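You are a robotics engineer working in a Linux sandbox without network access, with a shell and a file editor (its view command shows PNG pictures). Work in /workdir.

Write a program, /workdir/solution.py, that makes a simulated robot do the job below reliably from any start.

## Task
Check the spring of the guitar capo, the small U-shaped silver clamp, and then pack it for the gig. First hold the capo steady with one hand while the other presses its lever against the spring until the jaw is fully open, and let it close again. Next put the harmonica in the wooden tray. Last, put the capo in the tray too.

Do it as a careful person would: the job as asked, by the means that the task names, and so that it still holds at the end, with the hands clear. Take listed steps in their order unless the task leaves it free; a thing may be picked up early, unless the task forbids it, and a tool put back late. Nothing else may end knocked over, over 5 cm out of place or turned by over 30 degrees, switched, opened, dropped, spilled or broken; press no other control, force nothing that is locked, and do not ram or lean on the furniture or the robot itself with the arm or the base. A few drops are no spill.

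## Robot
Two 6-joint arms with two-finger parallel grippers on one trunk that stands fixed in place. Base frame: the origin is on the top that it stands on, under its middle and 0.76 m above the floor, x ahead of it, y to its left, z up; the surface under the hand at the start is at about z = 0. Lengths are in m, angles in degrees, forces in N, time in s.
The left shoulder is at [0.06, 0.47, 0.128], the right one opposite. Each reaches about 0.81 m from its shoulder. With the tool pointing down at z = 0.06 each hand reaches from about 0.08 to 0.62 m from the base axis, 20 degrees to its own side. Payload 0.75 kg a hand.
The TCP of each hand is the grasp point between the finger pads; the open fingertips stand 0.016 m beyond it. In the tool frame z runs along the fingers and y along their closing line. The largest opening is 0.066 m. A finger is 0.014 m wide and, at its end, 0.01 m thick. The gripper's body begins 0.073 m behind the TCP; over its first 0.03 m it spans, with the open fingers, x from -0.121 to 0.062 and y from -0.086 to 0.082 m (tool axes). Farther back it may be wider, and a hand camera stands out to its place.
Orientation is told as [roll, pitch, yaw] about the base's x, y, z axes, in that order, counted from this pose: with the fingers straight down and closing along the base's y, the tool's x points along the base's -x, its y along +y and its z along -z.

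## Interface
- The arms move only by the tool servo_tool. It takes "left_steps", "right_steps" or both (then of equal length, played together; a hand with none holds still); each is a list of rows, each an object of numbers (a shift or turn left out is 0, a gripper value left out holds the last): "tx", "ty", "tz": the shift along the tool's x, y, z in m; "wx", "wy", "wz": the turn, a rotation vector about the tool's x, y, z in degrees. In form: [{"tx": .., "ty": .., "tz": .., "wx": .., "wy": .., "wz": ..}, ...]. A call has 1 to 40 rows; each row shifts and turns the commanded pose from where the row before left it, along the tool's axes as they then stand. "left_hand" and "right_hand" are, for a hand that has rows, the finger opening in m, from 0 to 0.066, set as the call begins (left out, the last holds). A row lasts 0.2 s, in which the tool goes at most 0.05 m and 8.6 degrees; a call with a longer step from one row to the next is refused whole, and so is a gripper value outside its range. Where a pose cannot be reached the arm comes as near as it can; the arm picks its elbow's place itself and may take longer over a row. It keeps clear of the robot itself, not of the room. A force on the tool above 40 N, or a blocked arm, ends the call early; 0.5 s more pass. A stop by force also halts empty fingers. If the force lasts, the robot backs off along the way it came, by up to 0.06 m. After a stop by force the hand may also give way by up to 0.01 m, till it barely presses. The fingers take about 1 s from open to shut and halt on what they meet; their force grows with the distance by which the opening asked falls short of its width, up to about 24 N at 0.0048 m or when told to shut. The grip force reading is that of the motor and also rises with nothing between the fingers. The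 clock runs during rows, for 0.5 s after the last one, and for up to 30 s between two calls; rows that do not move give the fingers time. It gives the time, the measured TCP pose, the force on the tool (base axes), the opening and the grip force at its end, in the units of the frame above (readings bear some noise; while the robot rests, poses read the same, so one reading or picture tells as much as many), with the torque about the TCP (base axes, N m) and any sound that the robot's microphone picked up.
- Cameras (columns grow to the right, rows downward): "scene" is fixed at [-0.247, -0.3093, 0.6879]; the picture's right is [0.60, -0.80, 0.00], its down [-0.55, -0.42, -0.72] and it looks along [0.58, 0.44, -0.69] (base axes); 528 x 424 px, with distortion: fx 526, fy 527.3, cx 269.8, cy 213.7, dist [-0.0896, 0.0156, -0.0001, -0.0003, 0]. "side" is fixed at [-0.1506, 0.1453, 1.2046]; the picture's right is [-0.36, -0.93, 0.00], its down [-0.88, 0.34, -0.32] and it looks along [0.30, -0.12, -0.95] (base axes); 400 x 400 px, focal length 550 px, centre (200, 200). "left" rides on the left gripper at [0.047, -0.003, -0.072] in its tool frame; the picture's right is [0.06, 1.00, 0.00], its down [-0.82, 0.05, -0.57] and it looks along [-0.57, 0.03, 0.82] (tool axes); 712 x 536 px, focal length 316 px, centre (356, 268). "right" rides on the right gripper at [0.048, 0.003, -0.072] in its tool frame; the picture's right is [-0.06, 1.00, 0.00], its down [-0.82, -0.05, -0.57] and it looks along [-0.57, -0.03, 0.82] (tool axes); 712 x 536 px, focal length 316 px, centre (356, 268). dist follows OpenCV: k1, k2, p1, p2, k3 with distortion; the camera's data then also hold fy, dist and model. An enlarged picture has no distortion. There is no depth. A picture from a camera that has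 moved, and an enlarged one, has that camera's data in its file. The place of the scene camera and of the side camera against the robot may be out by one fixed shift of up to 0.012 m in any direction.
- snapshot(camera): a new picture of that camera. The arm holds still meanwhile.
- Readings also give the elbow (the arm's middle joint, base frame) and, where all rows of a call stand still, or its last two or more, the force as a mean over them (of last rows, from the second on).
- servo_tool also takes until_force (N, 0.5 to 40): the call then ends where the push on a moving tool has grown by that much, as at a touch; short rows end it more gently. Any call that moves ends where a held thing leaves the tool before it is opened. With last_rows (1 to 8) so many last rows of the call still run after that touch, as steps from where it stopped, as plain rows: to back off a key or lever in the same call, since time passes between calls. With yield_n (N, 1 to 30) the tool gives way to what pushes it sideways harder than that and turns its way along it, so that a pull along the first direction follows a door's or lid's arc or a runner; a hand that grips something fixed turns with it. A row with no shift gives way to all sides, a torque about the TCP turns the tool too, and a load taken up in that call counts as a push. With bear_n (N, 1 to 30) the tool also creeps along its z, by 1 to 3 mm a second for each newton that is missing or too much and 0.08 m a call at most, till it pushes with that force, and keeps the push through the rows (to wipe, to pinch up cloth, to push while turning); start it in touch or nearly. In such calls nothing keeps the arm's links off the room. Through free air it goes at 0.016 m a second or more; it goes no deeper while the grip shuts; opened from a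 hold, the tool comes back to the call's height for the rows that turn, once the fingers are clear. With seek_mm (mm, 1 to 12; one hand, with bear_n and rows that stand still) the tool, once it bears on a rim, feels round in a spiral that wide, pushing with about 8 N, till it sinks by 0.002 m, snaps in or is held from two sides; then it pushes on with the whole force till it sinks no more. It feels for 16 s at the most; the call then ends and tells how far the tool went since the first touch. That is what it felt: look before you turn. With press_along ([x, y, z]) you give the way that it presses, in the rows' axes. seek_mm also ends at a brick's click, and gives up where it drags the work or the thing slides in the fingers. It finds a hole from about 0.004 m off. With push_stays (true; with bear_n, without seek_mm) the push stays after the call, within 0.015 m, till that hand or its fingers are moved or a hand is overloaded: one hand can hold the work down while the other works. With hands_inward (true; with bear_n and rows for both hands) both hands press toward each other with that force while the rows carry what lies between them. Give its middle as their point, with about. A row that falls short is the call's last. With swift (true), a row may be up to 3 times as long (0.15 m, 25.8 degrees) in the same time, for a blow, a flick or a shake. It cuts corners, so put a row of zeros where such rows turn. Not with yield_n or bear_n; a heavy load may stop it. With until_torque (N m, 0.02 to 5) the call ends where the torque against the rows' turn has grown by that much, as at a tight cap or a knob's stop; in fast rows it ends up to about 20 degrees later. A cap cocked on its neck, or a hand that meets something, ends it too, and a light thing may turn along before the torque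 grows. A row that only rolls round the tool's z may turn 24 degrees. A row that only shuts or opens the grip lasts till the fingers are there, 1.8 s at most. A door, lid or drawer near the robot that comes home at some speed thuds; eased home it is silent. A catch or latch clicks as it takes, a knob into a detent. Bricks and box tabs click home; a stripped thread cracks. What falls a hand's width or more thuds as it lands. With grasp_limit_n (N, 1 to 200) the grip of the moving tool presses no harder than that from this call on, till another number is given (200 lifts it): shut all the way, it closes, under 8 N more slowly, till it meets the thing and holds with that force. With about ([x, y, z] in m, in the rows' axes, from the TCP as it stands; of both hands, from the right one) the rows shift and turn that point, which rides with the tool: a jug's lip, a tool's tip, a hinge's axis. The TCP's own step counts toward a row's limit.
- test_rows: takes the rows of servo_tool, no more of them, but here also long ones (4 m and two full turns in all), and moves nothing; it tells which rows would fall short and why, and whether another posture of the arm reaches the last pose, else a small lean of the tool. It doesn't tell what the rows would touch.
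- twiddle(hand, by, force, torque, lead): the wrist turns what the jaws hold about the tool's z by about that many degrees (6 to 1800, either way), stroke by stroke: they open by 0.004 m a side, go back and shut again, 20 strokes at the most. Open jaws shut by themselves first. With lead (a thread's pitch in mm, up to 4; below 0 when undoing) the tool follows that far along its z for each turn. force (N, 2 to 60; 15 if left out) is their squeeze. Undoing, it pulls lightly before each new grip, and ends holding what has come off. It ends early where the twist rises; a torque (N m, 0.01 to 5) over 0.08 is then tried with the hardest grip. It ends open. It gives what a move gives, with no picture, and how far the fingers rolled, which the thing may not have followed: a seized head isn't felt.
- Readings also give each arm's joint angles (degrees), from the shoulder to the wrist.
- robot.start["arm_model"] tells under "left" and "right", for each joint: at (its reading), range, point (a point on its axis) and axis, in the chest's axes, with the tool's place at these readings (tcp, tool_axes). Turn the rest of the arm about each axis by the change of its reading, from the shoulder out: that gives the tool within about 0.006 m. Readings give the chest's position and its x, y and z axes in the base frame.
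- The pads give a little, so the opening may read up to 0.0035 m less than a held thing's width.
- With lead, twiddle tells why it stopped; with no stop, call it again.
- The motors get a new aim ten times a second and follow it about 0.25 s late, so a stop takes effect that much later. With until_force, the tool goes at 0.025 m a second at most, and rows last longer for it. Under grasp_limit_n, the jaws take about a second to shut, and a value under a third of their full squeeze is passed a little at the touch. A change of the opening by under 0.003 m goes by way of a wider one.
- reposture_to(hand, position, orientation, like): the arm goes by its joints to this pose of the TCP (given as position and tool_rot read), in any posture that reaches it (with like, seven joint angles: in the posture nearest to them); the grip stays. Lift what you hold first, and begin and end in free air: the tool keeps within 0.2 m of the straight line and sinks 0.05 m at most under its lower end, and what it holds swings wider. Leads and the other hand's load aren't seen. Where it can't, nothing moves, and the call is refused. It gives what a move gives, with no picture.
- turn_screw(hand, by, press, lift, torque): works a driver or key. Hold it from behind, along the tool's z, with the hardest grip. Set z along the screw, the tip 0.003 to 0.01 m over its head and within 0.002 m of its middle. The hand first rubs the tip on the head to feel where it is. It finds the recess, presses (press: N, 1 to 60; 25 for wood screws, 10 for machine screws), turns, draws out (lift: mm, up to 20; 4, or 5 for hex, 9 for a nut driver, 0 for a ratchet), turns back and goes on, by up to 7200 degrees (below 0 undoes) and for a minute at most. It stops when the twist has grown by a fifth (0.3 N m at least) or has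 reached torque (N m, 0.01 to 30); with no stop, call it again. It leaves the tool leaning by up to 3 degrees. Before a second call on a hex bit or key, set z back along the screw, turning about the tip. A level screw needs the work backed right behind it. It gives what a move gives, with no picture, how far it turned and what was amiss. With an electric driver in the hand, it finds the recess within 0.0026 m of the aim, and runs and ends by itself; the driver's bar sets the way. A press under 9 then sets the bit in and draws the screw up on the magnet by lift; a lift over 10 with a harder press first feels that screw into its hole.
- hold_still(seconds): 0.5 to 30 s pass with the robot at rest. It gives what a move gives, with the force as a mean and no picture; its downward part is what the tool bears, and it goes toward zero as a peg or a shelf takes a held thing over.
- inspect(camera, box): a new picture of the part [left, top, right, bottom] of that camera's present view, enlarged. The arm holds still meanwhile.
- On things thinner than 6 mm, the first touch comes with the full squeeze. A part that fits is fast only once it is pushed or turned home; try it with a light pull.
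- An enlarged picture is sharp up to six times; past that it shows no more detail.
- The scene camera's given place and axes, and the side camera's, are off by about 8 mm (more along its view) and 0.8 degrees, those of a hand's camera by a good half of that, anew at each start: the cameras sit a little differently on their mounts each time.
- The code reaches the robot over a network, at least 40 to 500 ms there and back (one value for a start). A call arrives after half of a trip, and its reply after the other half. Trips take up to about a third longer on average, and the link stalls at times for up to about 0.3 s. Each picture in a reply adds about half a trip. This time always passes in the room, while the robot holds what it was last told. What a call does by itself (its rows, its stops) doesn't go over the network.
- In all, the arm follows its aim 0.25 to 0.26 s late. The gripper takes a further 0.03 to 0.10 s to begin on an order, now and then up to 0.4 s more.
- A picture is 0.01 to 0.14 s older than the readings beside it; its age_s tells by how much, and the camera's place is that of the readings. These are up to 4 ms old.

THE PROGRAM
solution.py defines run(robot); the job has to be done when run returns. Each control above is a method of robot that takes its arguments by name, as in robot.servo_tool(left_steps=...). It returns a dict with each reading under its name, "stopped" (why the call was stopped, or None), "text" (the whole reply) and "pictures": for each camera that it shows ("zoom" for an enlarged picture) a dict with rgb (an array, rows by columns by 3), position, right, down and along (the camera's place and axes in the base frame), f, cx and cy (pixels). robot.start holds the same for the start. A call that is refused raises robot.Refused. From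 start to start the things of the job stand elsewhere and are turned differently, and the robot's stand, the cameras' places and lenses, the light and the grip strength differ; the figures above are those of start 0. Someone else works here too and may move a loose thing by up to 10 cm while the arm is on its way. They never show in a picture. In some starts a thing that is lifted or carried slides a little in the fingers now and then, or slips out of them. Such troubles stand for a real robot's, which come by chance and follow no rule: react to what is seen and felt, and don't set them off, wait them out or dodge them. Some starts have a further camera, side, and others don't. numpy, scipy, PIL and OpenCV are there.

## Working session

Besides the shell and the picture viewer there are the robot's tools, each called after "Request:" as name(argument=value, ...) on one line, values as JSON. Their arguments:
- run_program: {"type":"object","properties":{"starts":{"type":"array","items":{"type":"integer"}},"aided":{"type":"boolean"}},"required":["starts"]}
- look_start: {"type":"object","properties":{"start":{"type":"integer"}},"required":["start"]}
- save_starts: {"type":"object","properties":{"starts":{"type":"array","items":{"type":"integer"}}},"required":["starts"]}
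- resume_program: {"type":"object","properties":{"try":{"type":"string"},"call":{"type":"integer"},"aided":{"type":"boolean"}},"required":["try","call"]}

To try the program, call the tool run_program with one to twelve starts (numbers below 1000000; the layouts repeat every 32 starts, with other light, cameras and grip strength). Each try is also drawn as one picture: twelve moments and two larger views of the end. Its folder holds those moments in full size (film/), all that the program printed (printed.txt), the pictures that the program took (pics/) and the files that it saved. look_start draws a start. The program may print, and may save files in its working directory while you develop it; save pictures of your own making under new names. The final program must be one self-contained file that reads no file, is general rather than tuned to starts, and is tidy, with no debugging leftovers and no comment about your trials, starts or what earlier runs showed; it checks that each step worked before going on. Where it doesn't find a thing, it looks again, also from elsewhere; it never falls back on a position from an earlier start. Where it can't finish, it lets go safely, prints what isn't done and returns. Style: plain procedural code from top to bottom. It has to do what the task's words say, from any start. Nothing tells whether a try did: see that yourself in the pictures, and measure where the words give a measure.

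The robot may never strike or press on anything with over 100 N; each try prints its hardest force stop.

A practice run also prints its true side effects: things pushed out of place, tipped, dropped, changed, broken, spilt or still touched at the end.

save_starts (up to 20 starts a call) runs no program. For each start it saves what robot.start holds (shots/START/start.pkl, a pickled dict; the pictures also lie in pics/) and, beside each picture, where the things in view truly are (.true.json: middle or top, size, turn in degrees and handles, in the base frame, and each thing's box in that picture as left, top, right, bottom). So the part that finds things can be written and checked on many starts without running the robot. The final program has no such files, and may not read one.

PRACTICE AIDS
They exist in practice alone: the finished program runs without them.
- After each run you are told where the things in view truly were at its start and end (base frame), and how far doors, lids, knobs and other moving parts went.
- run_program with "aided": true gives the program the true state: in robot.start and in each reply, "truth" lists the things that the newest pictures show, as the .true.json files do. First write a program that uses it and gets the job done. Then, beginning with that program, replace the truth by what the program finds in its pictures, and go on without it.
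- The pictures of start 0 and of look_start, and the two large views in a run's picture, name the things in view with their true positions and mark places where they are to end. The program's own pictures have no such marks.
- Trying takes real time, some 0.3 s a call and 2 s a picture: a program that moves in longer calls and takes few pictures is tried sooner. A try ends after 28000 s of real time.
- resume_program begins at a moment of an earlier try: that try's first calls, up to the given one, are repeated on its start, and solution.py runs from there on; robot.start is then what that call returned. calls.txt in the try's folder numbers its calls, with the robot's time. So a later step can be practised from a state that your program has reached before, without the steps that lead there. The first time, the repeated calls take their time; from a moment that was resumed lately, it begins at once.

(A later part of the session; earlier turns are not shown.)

View /tmp/ma.png

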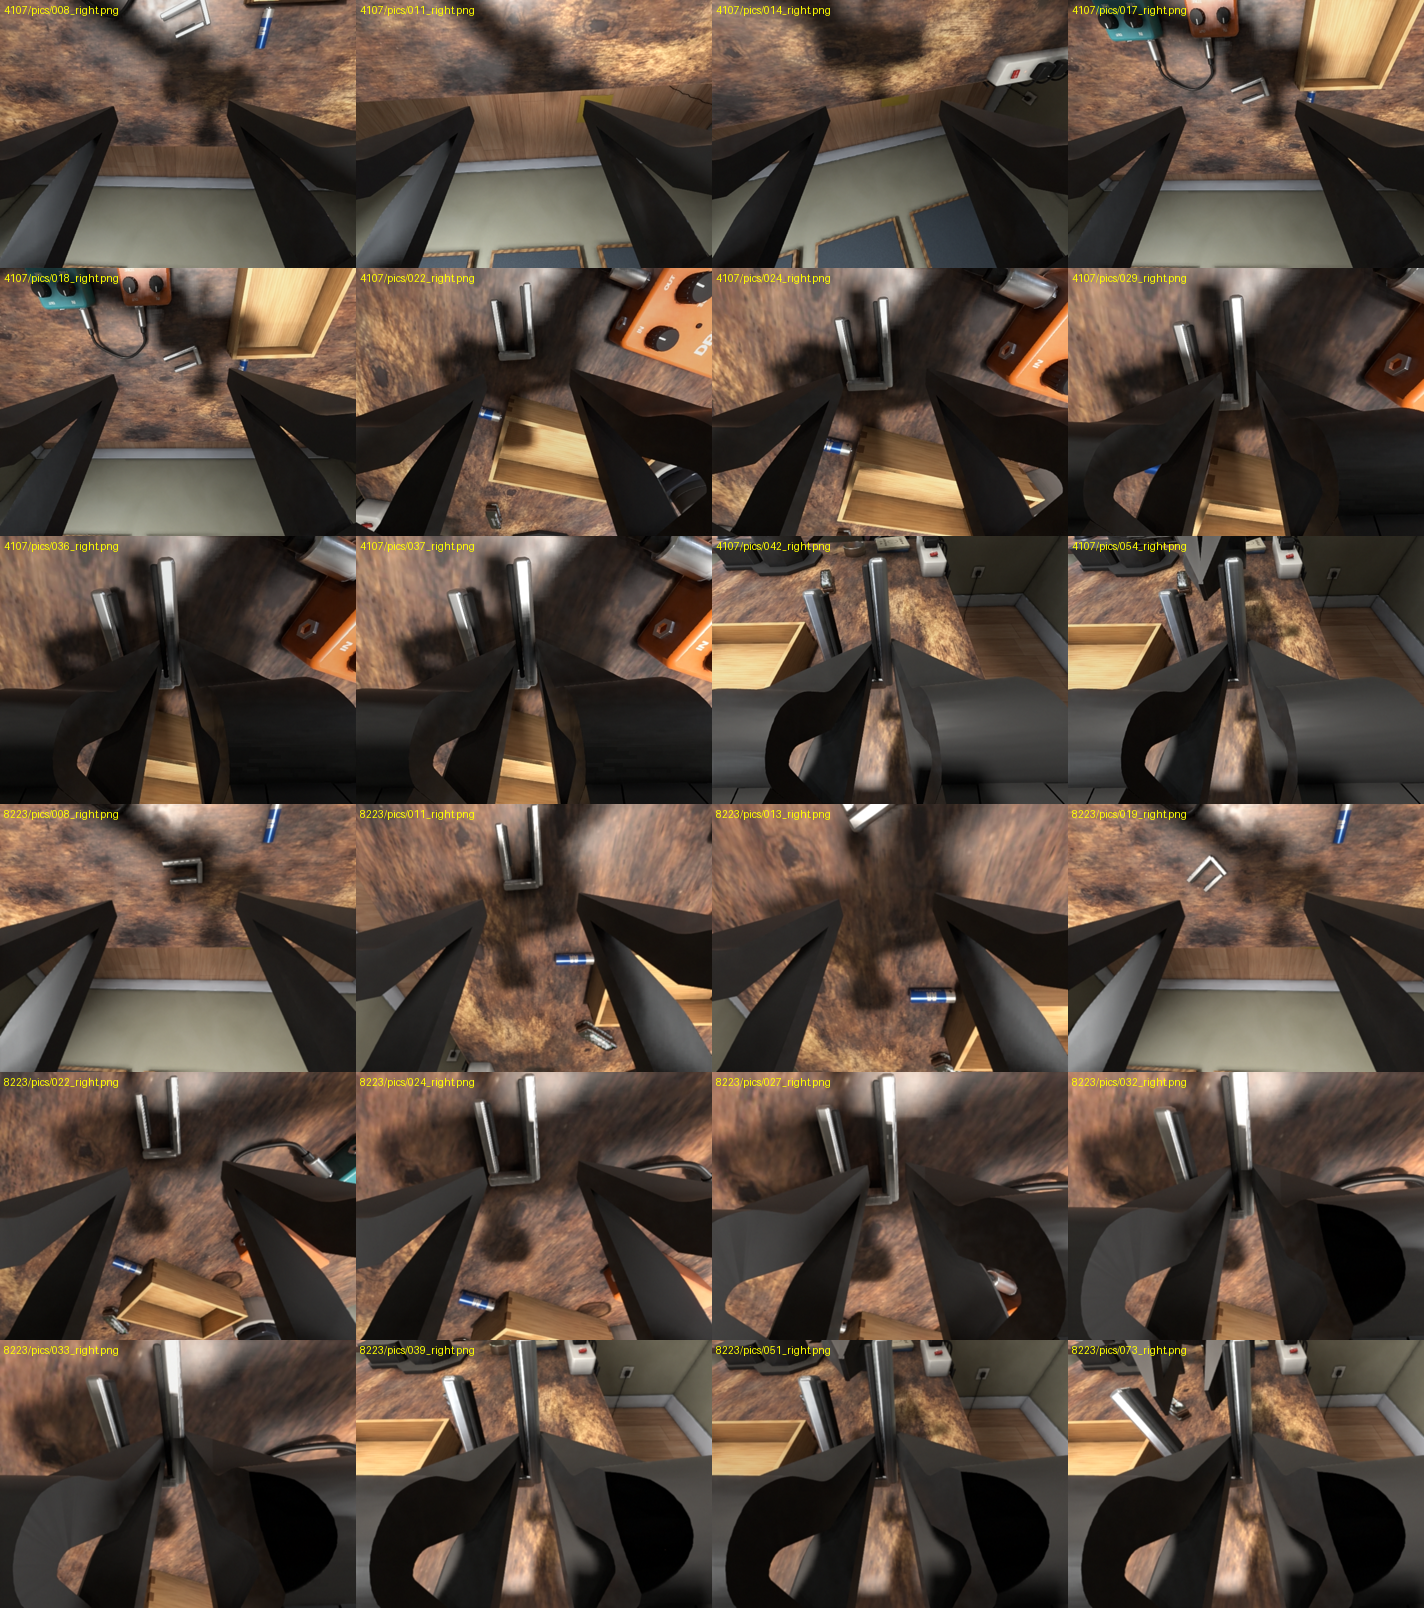

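View /tmp/mb.png

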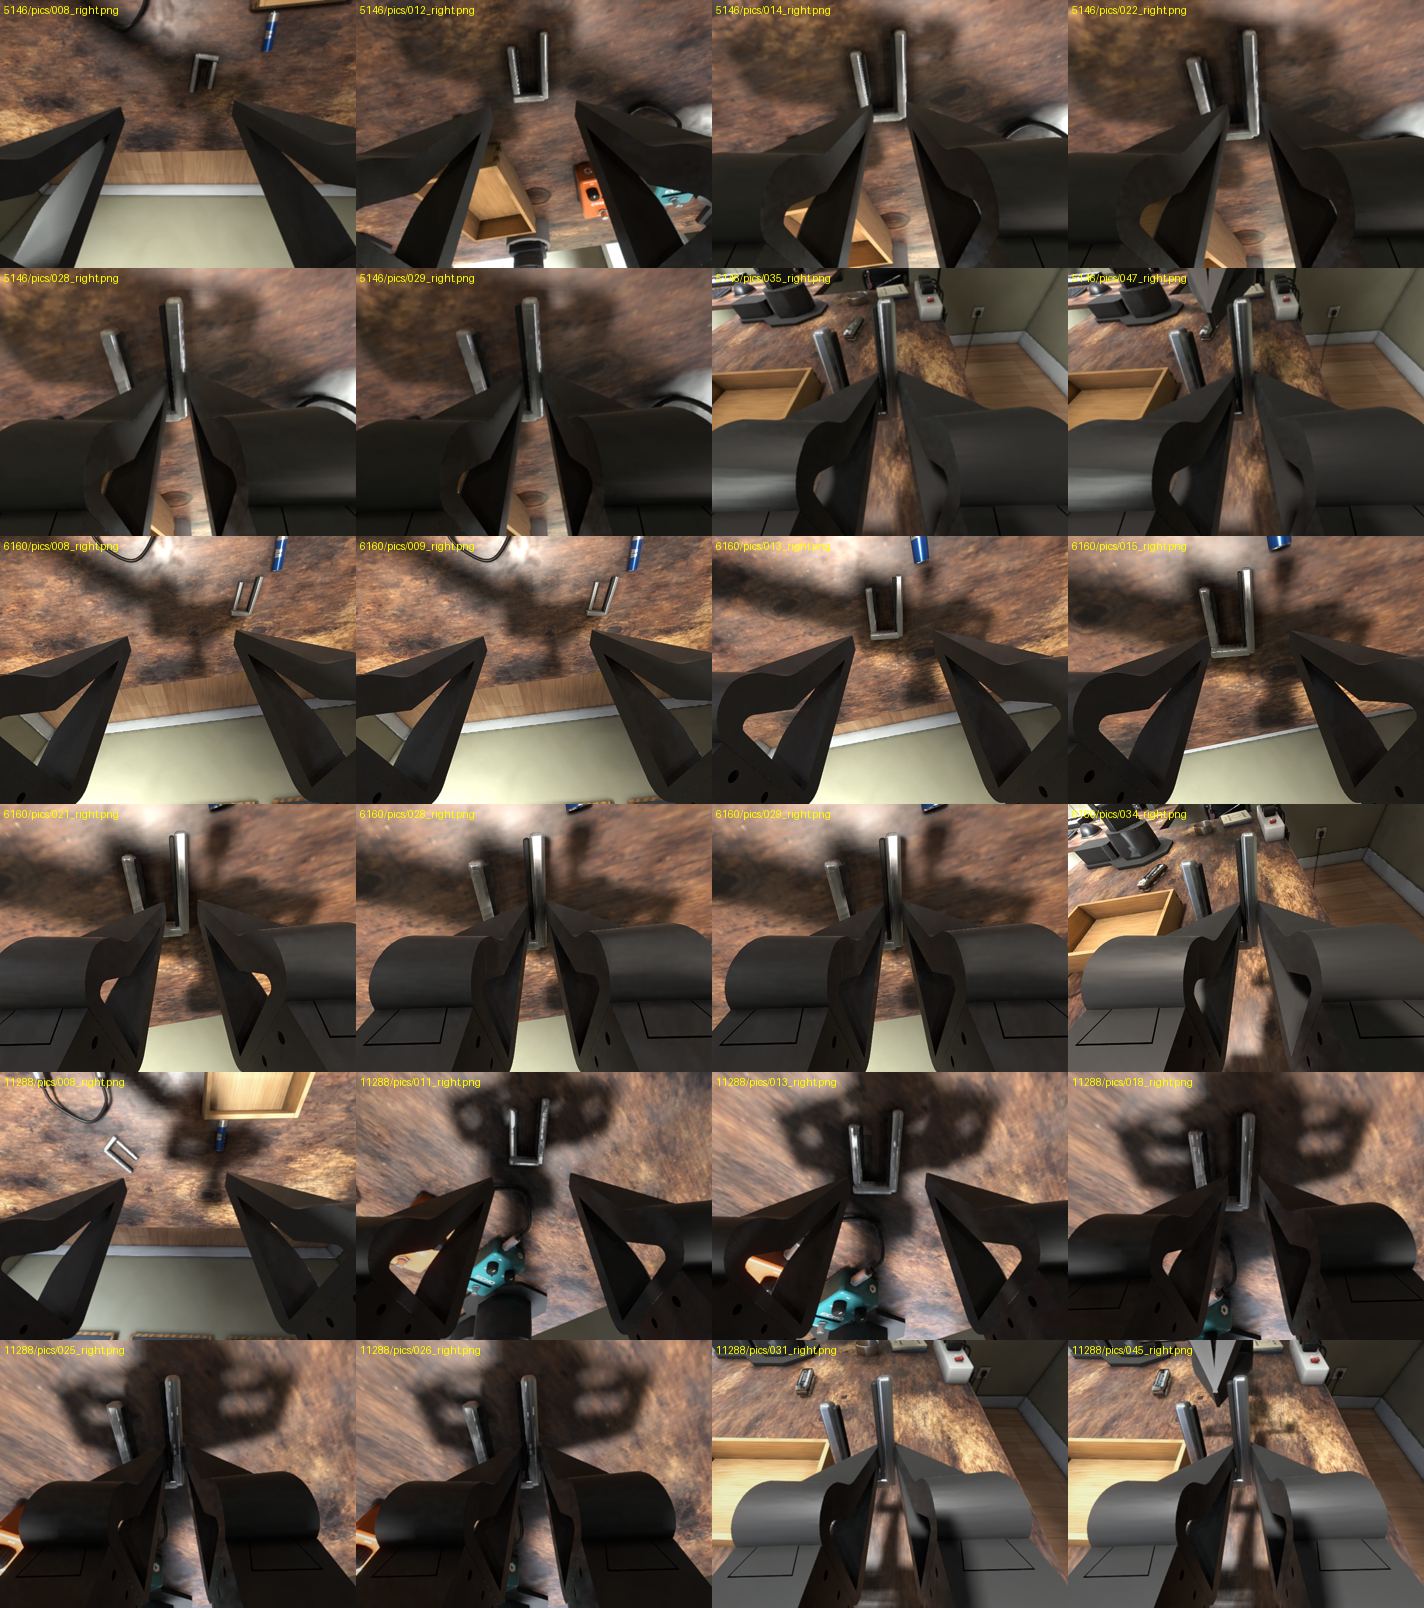

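View /tmp/mc.png

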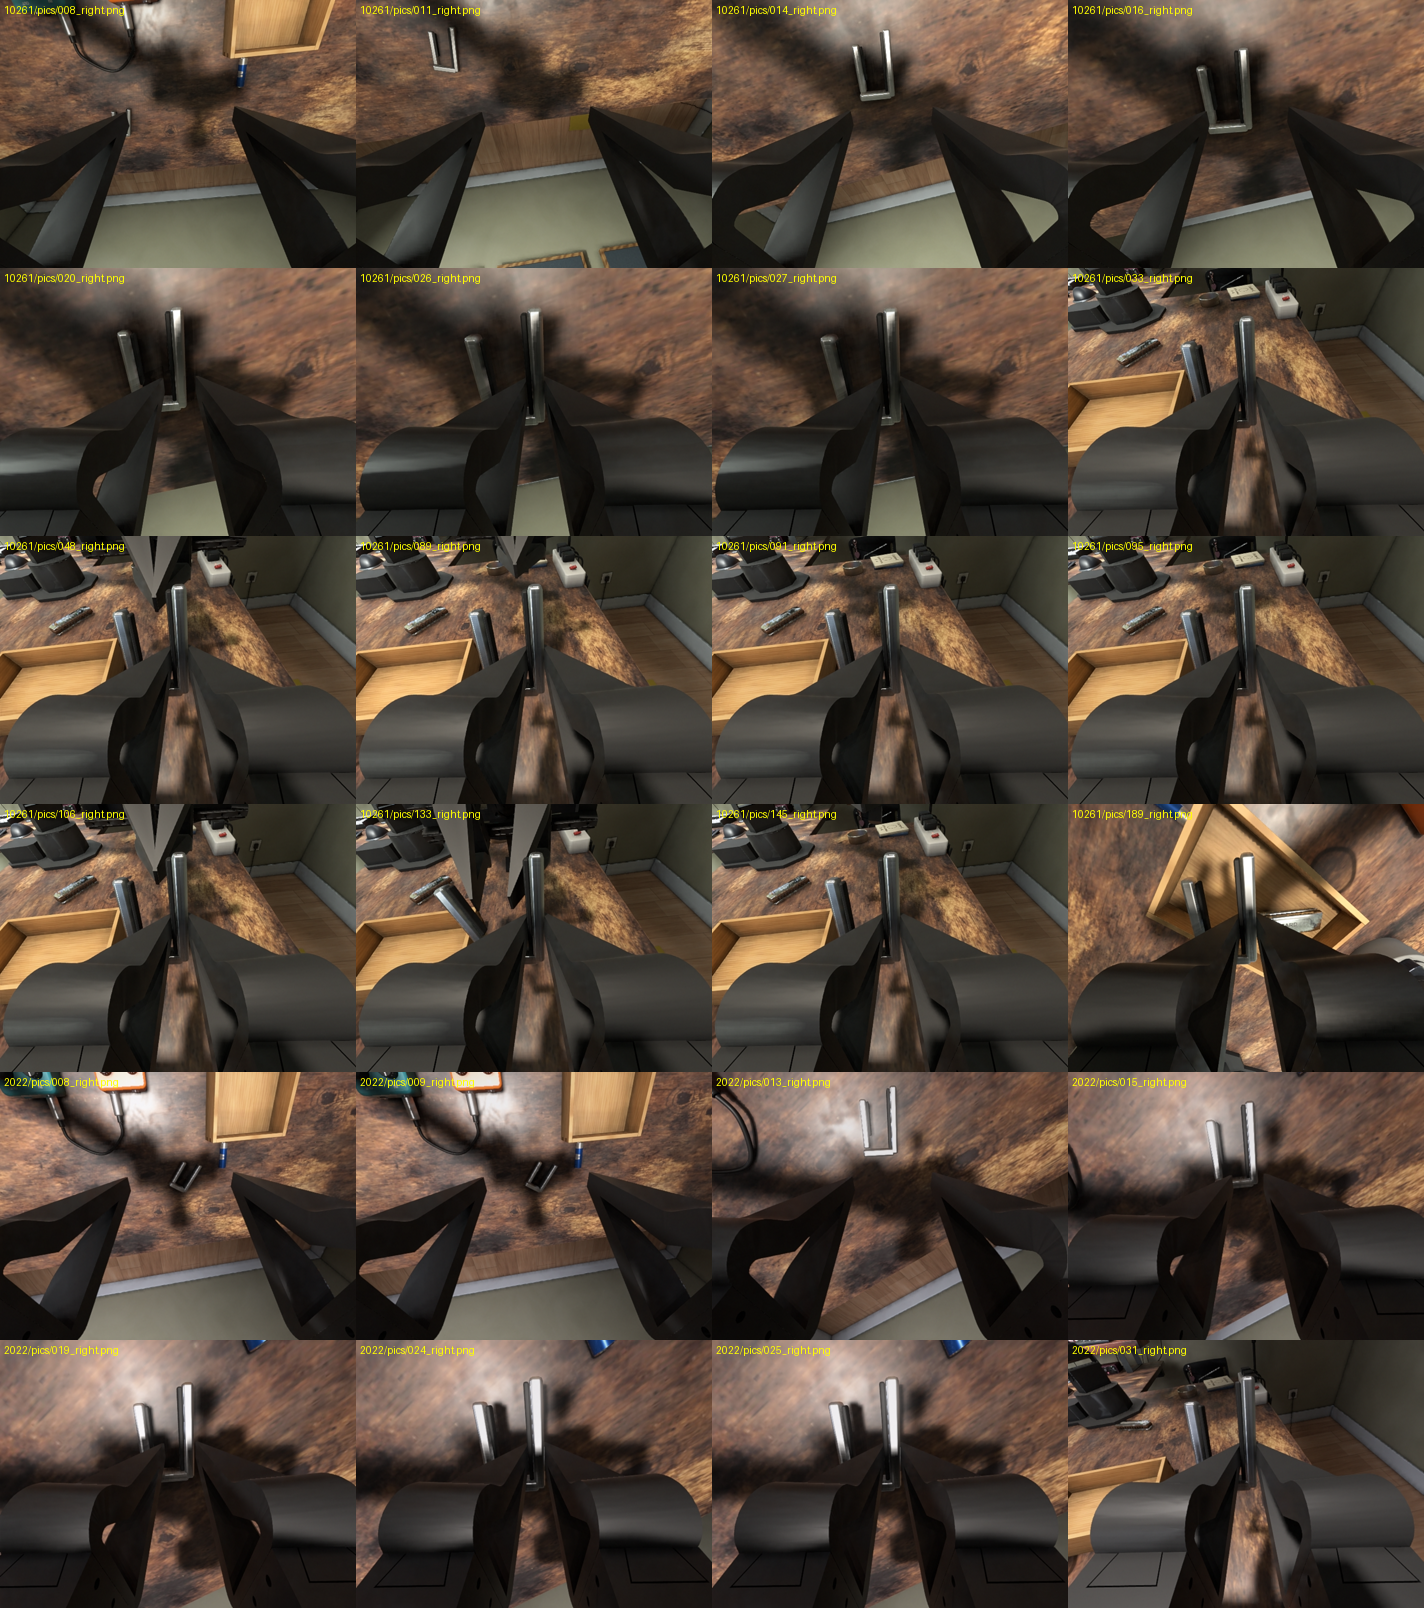

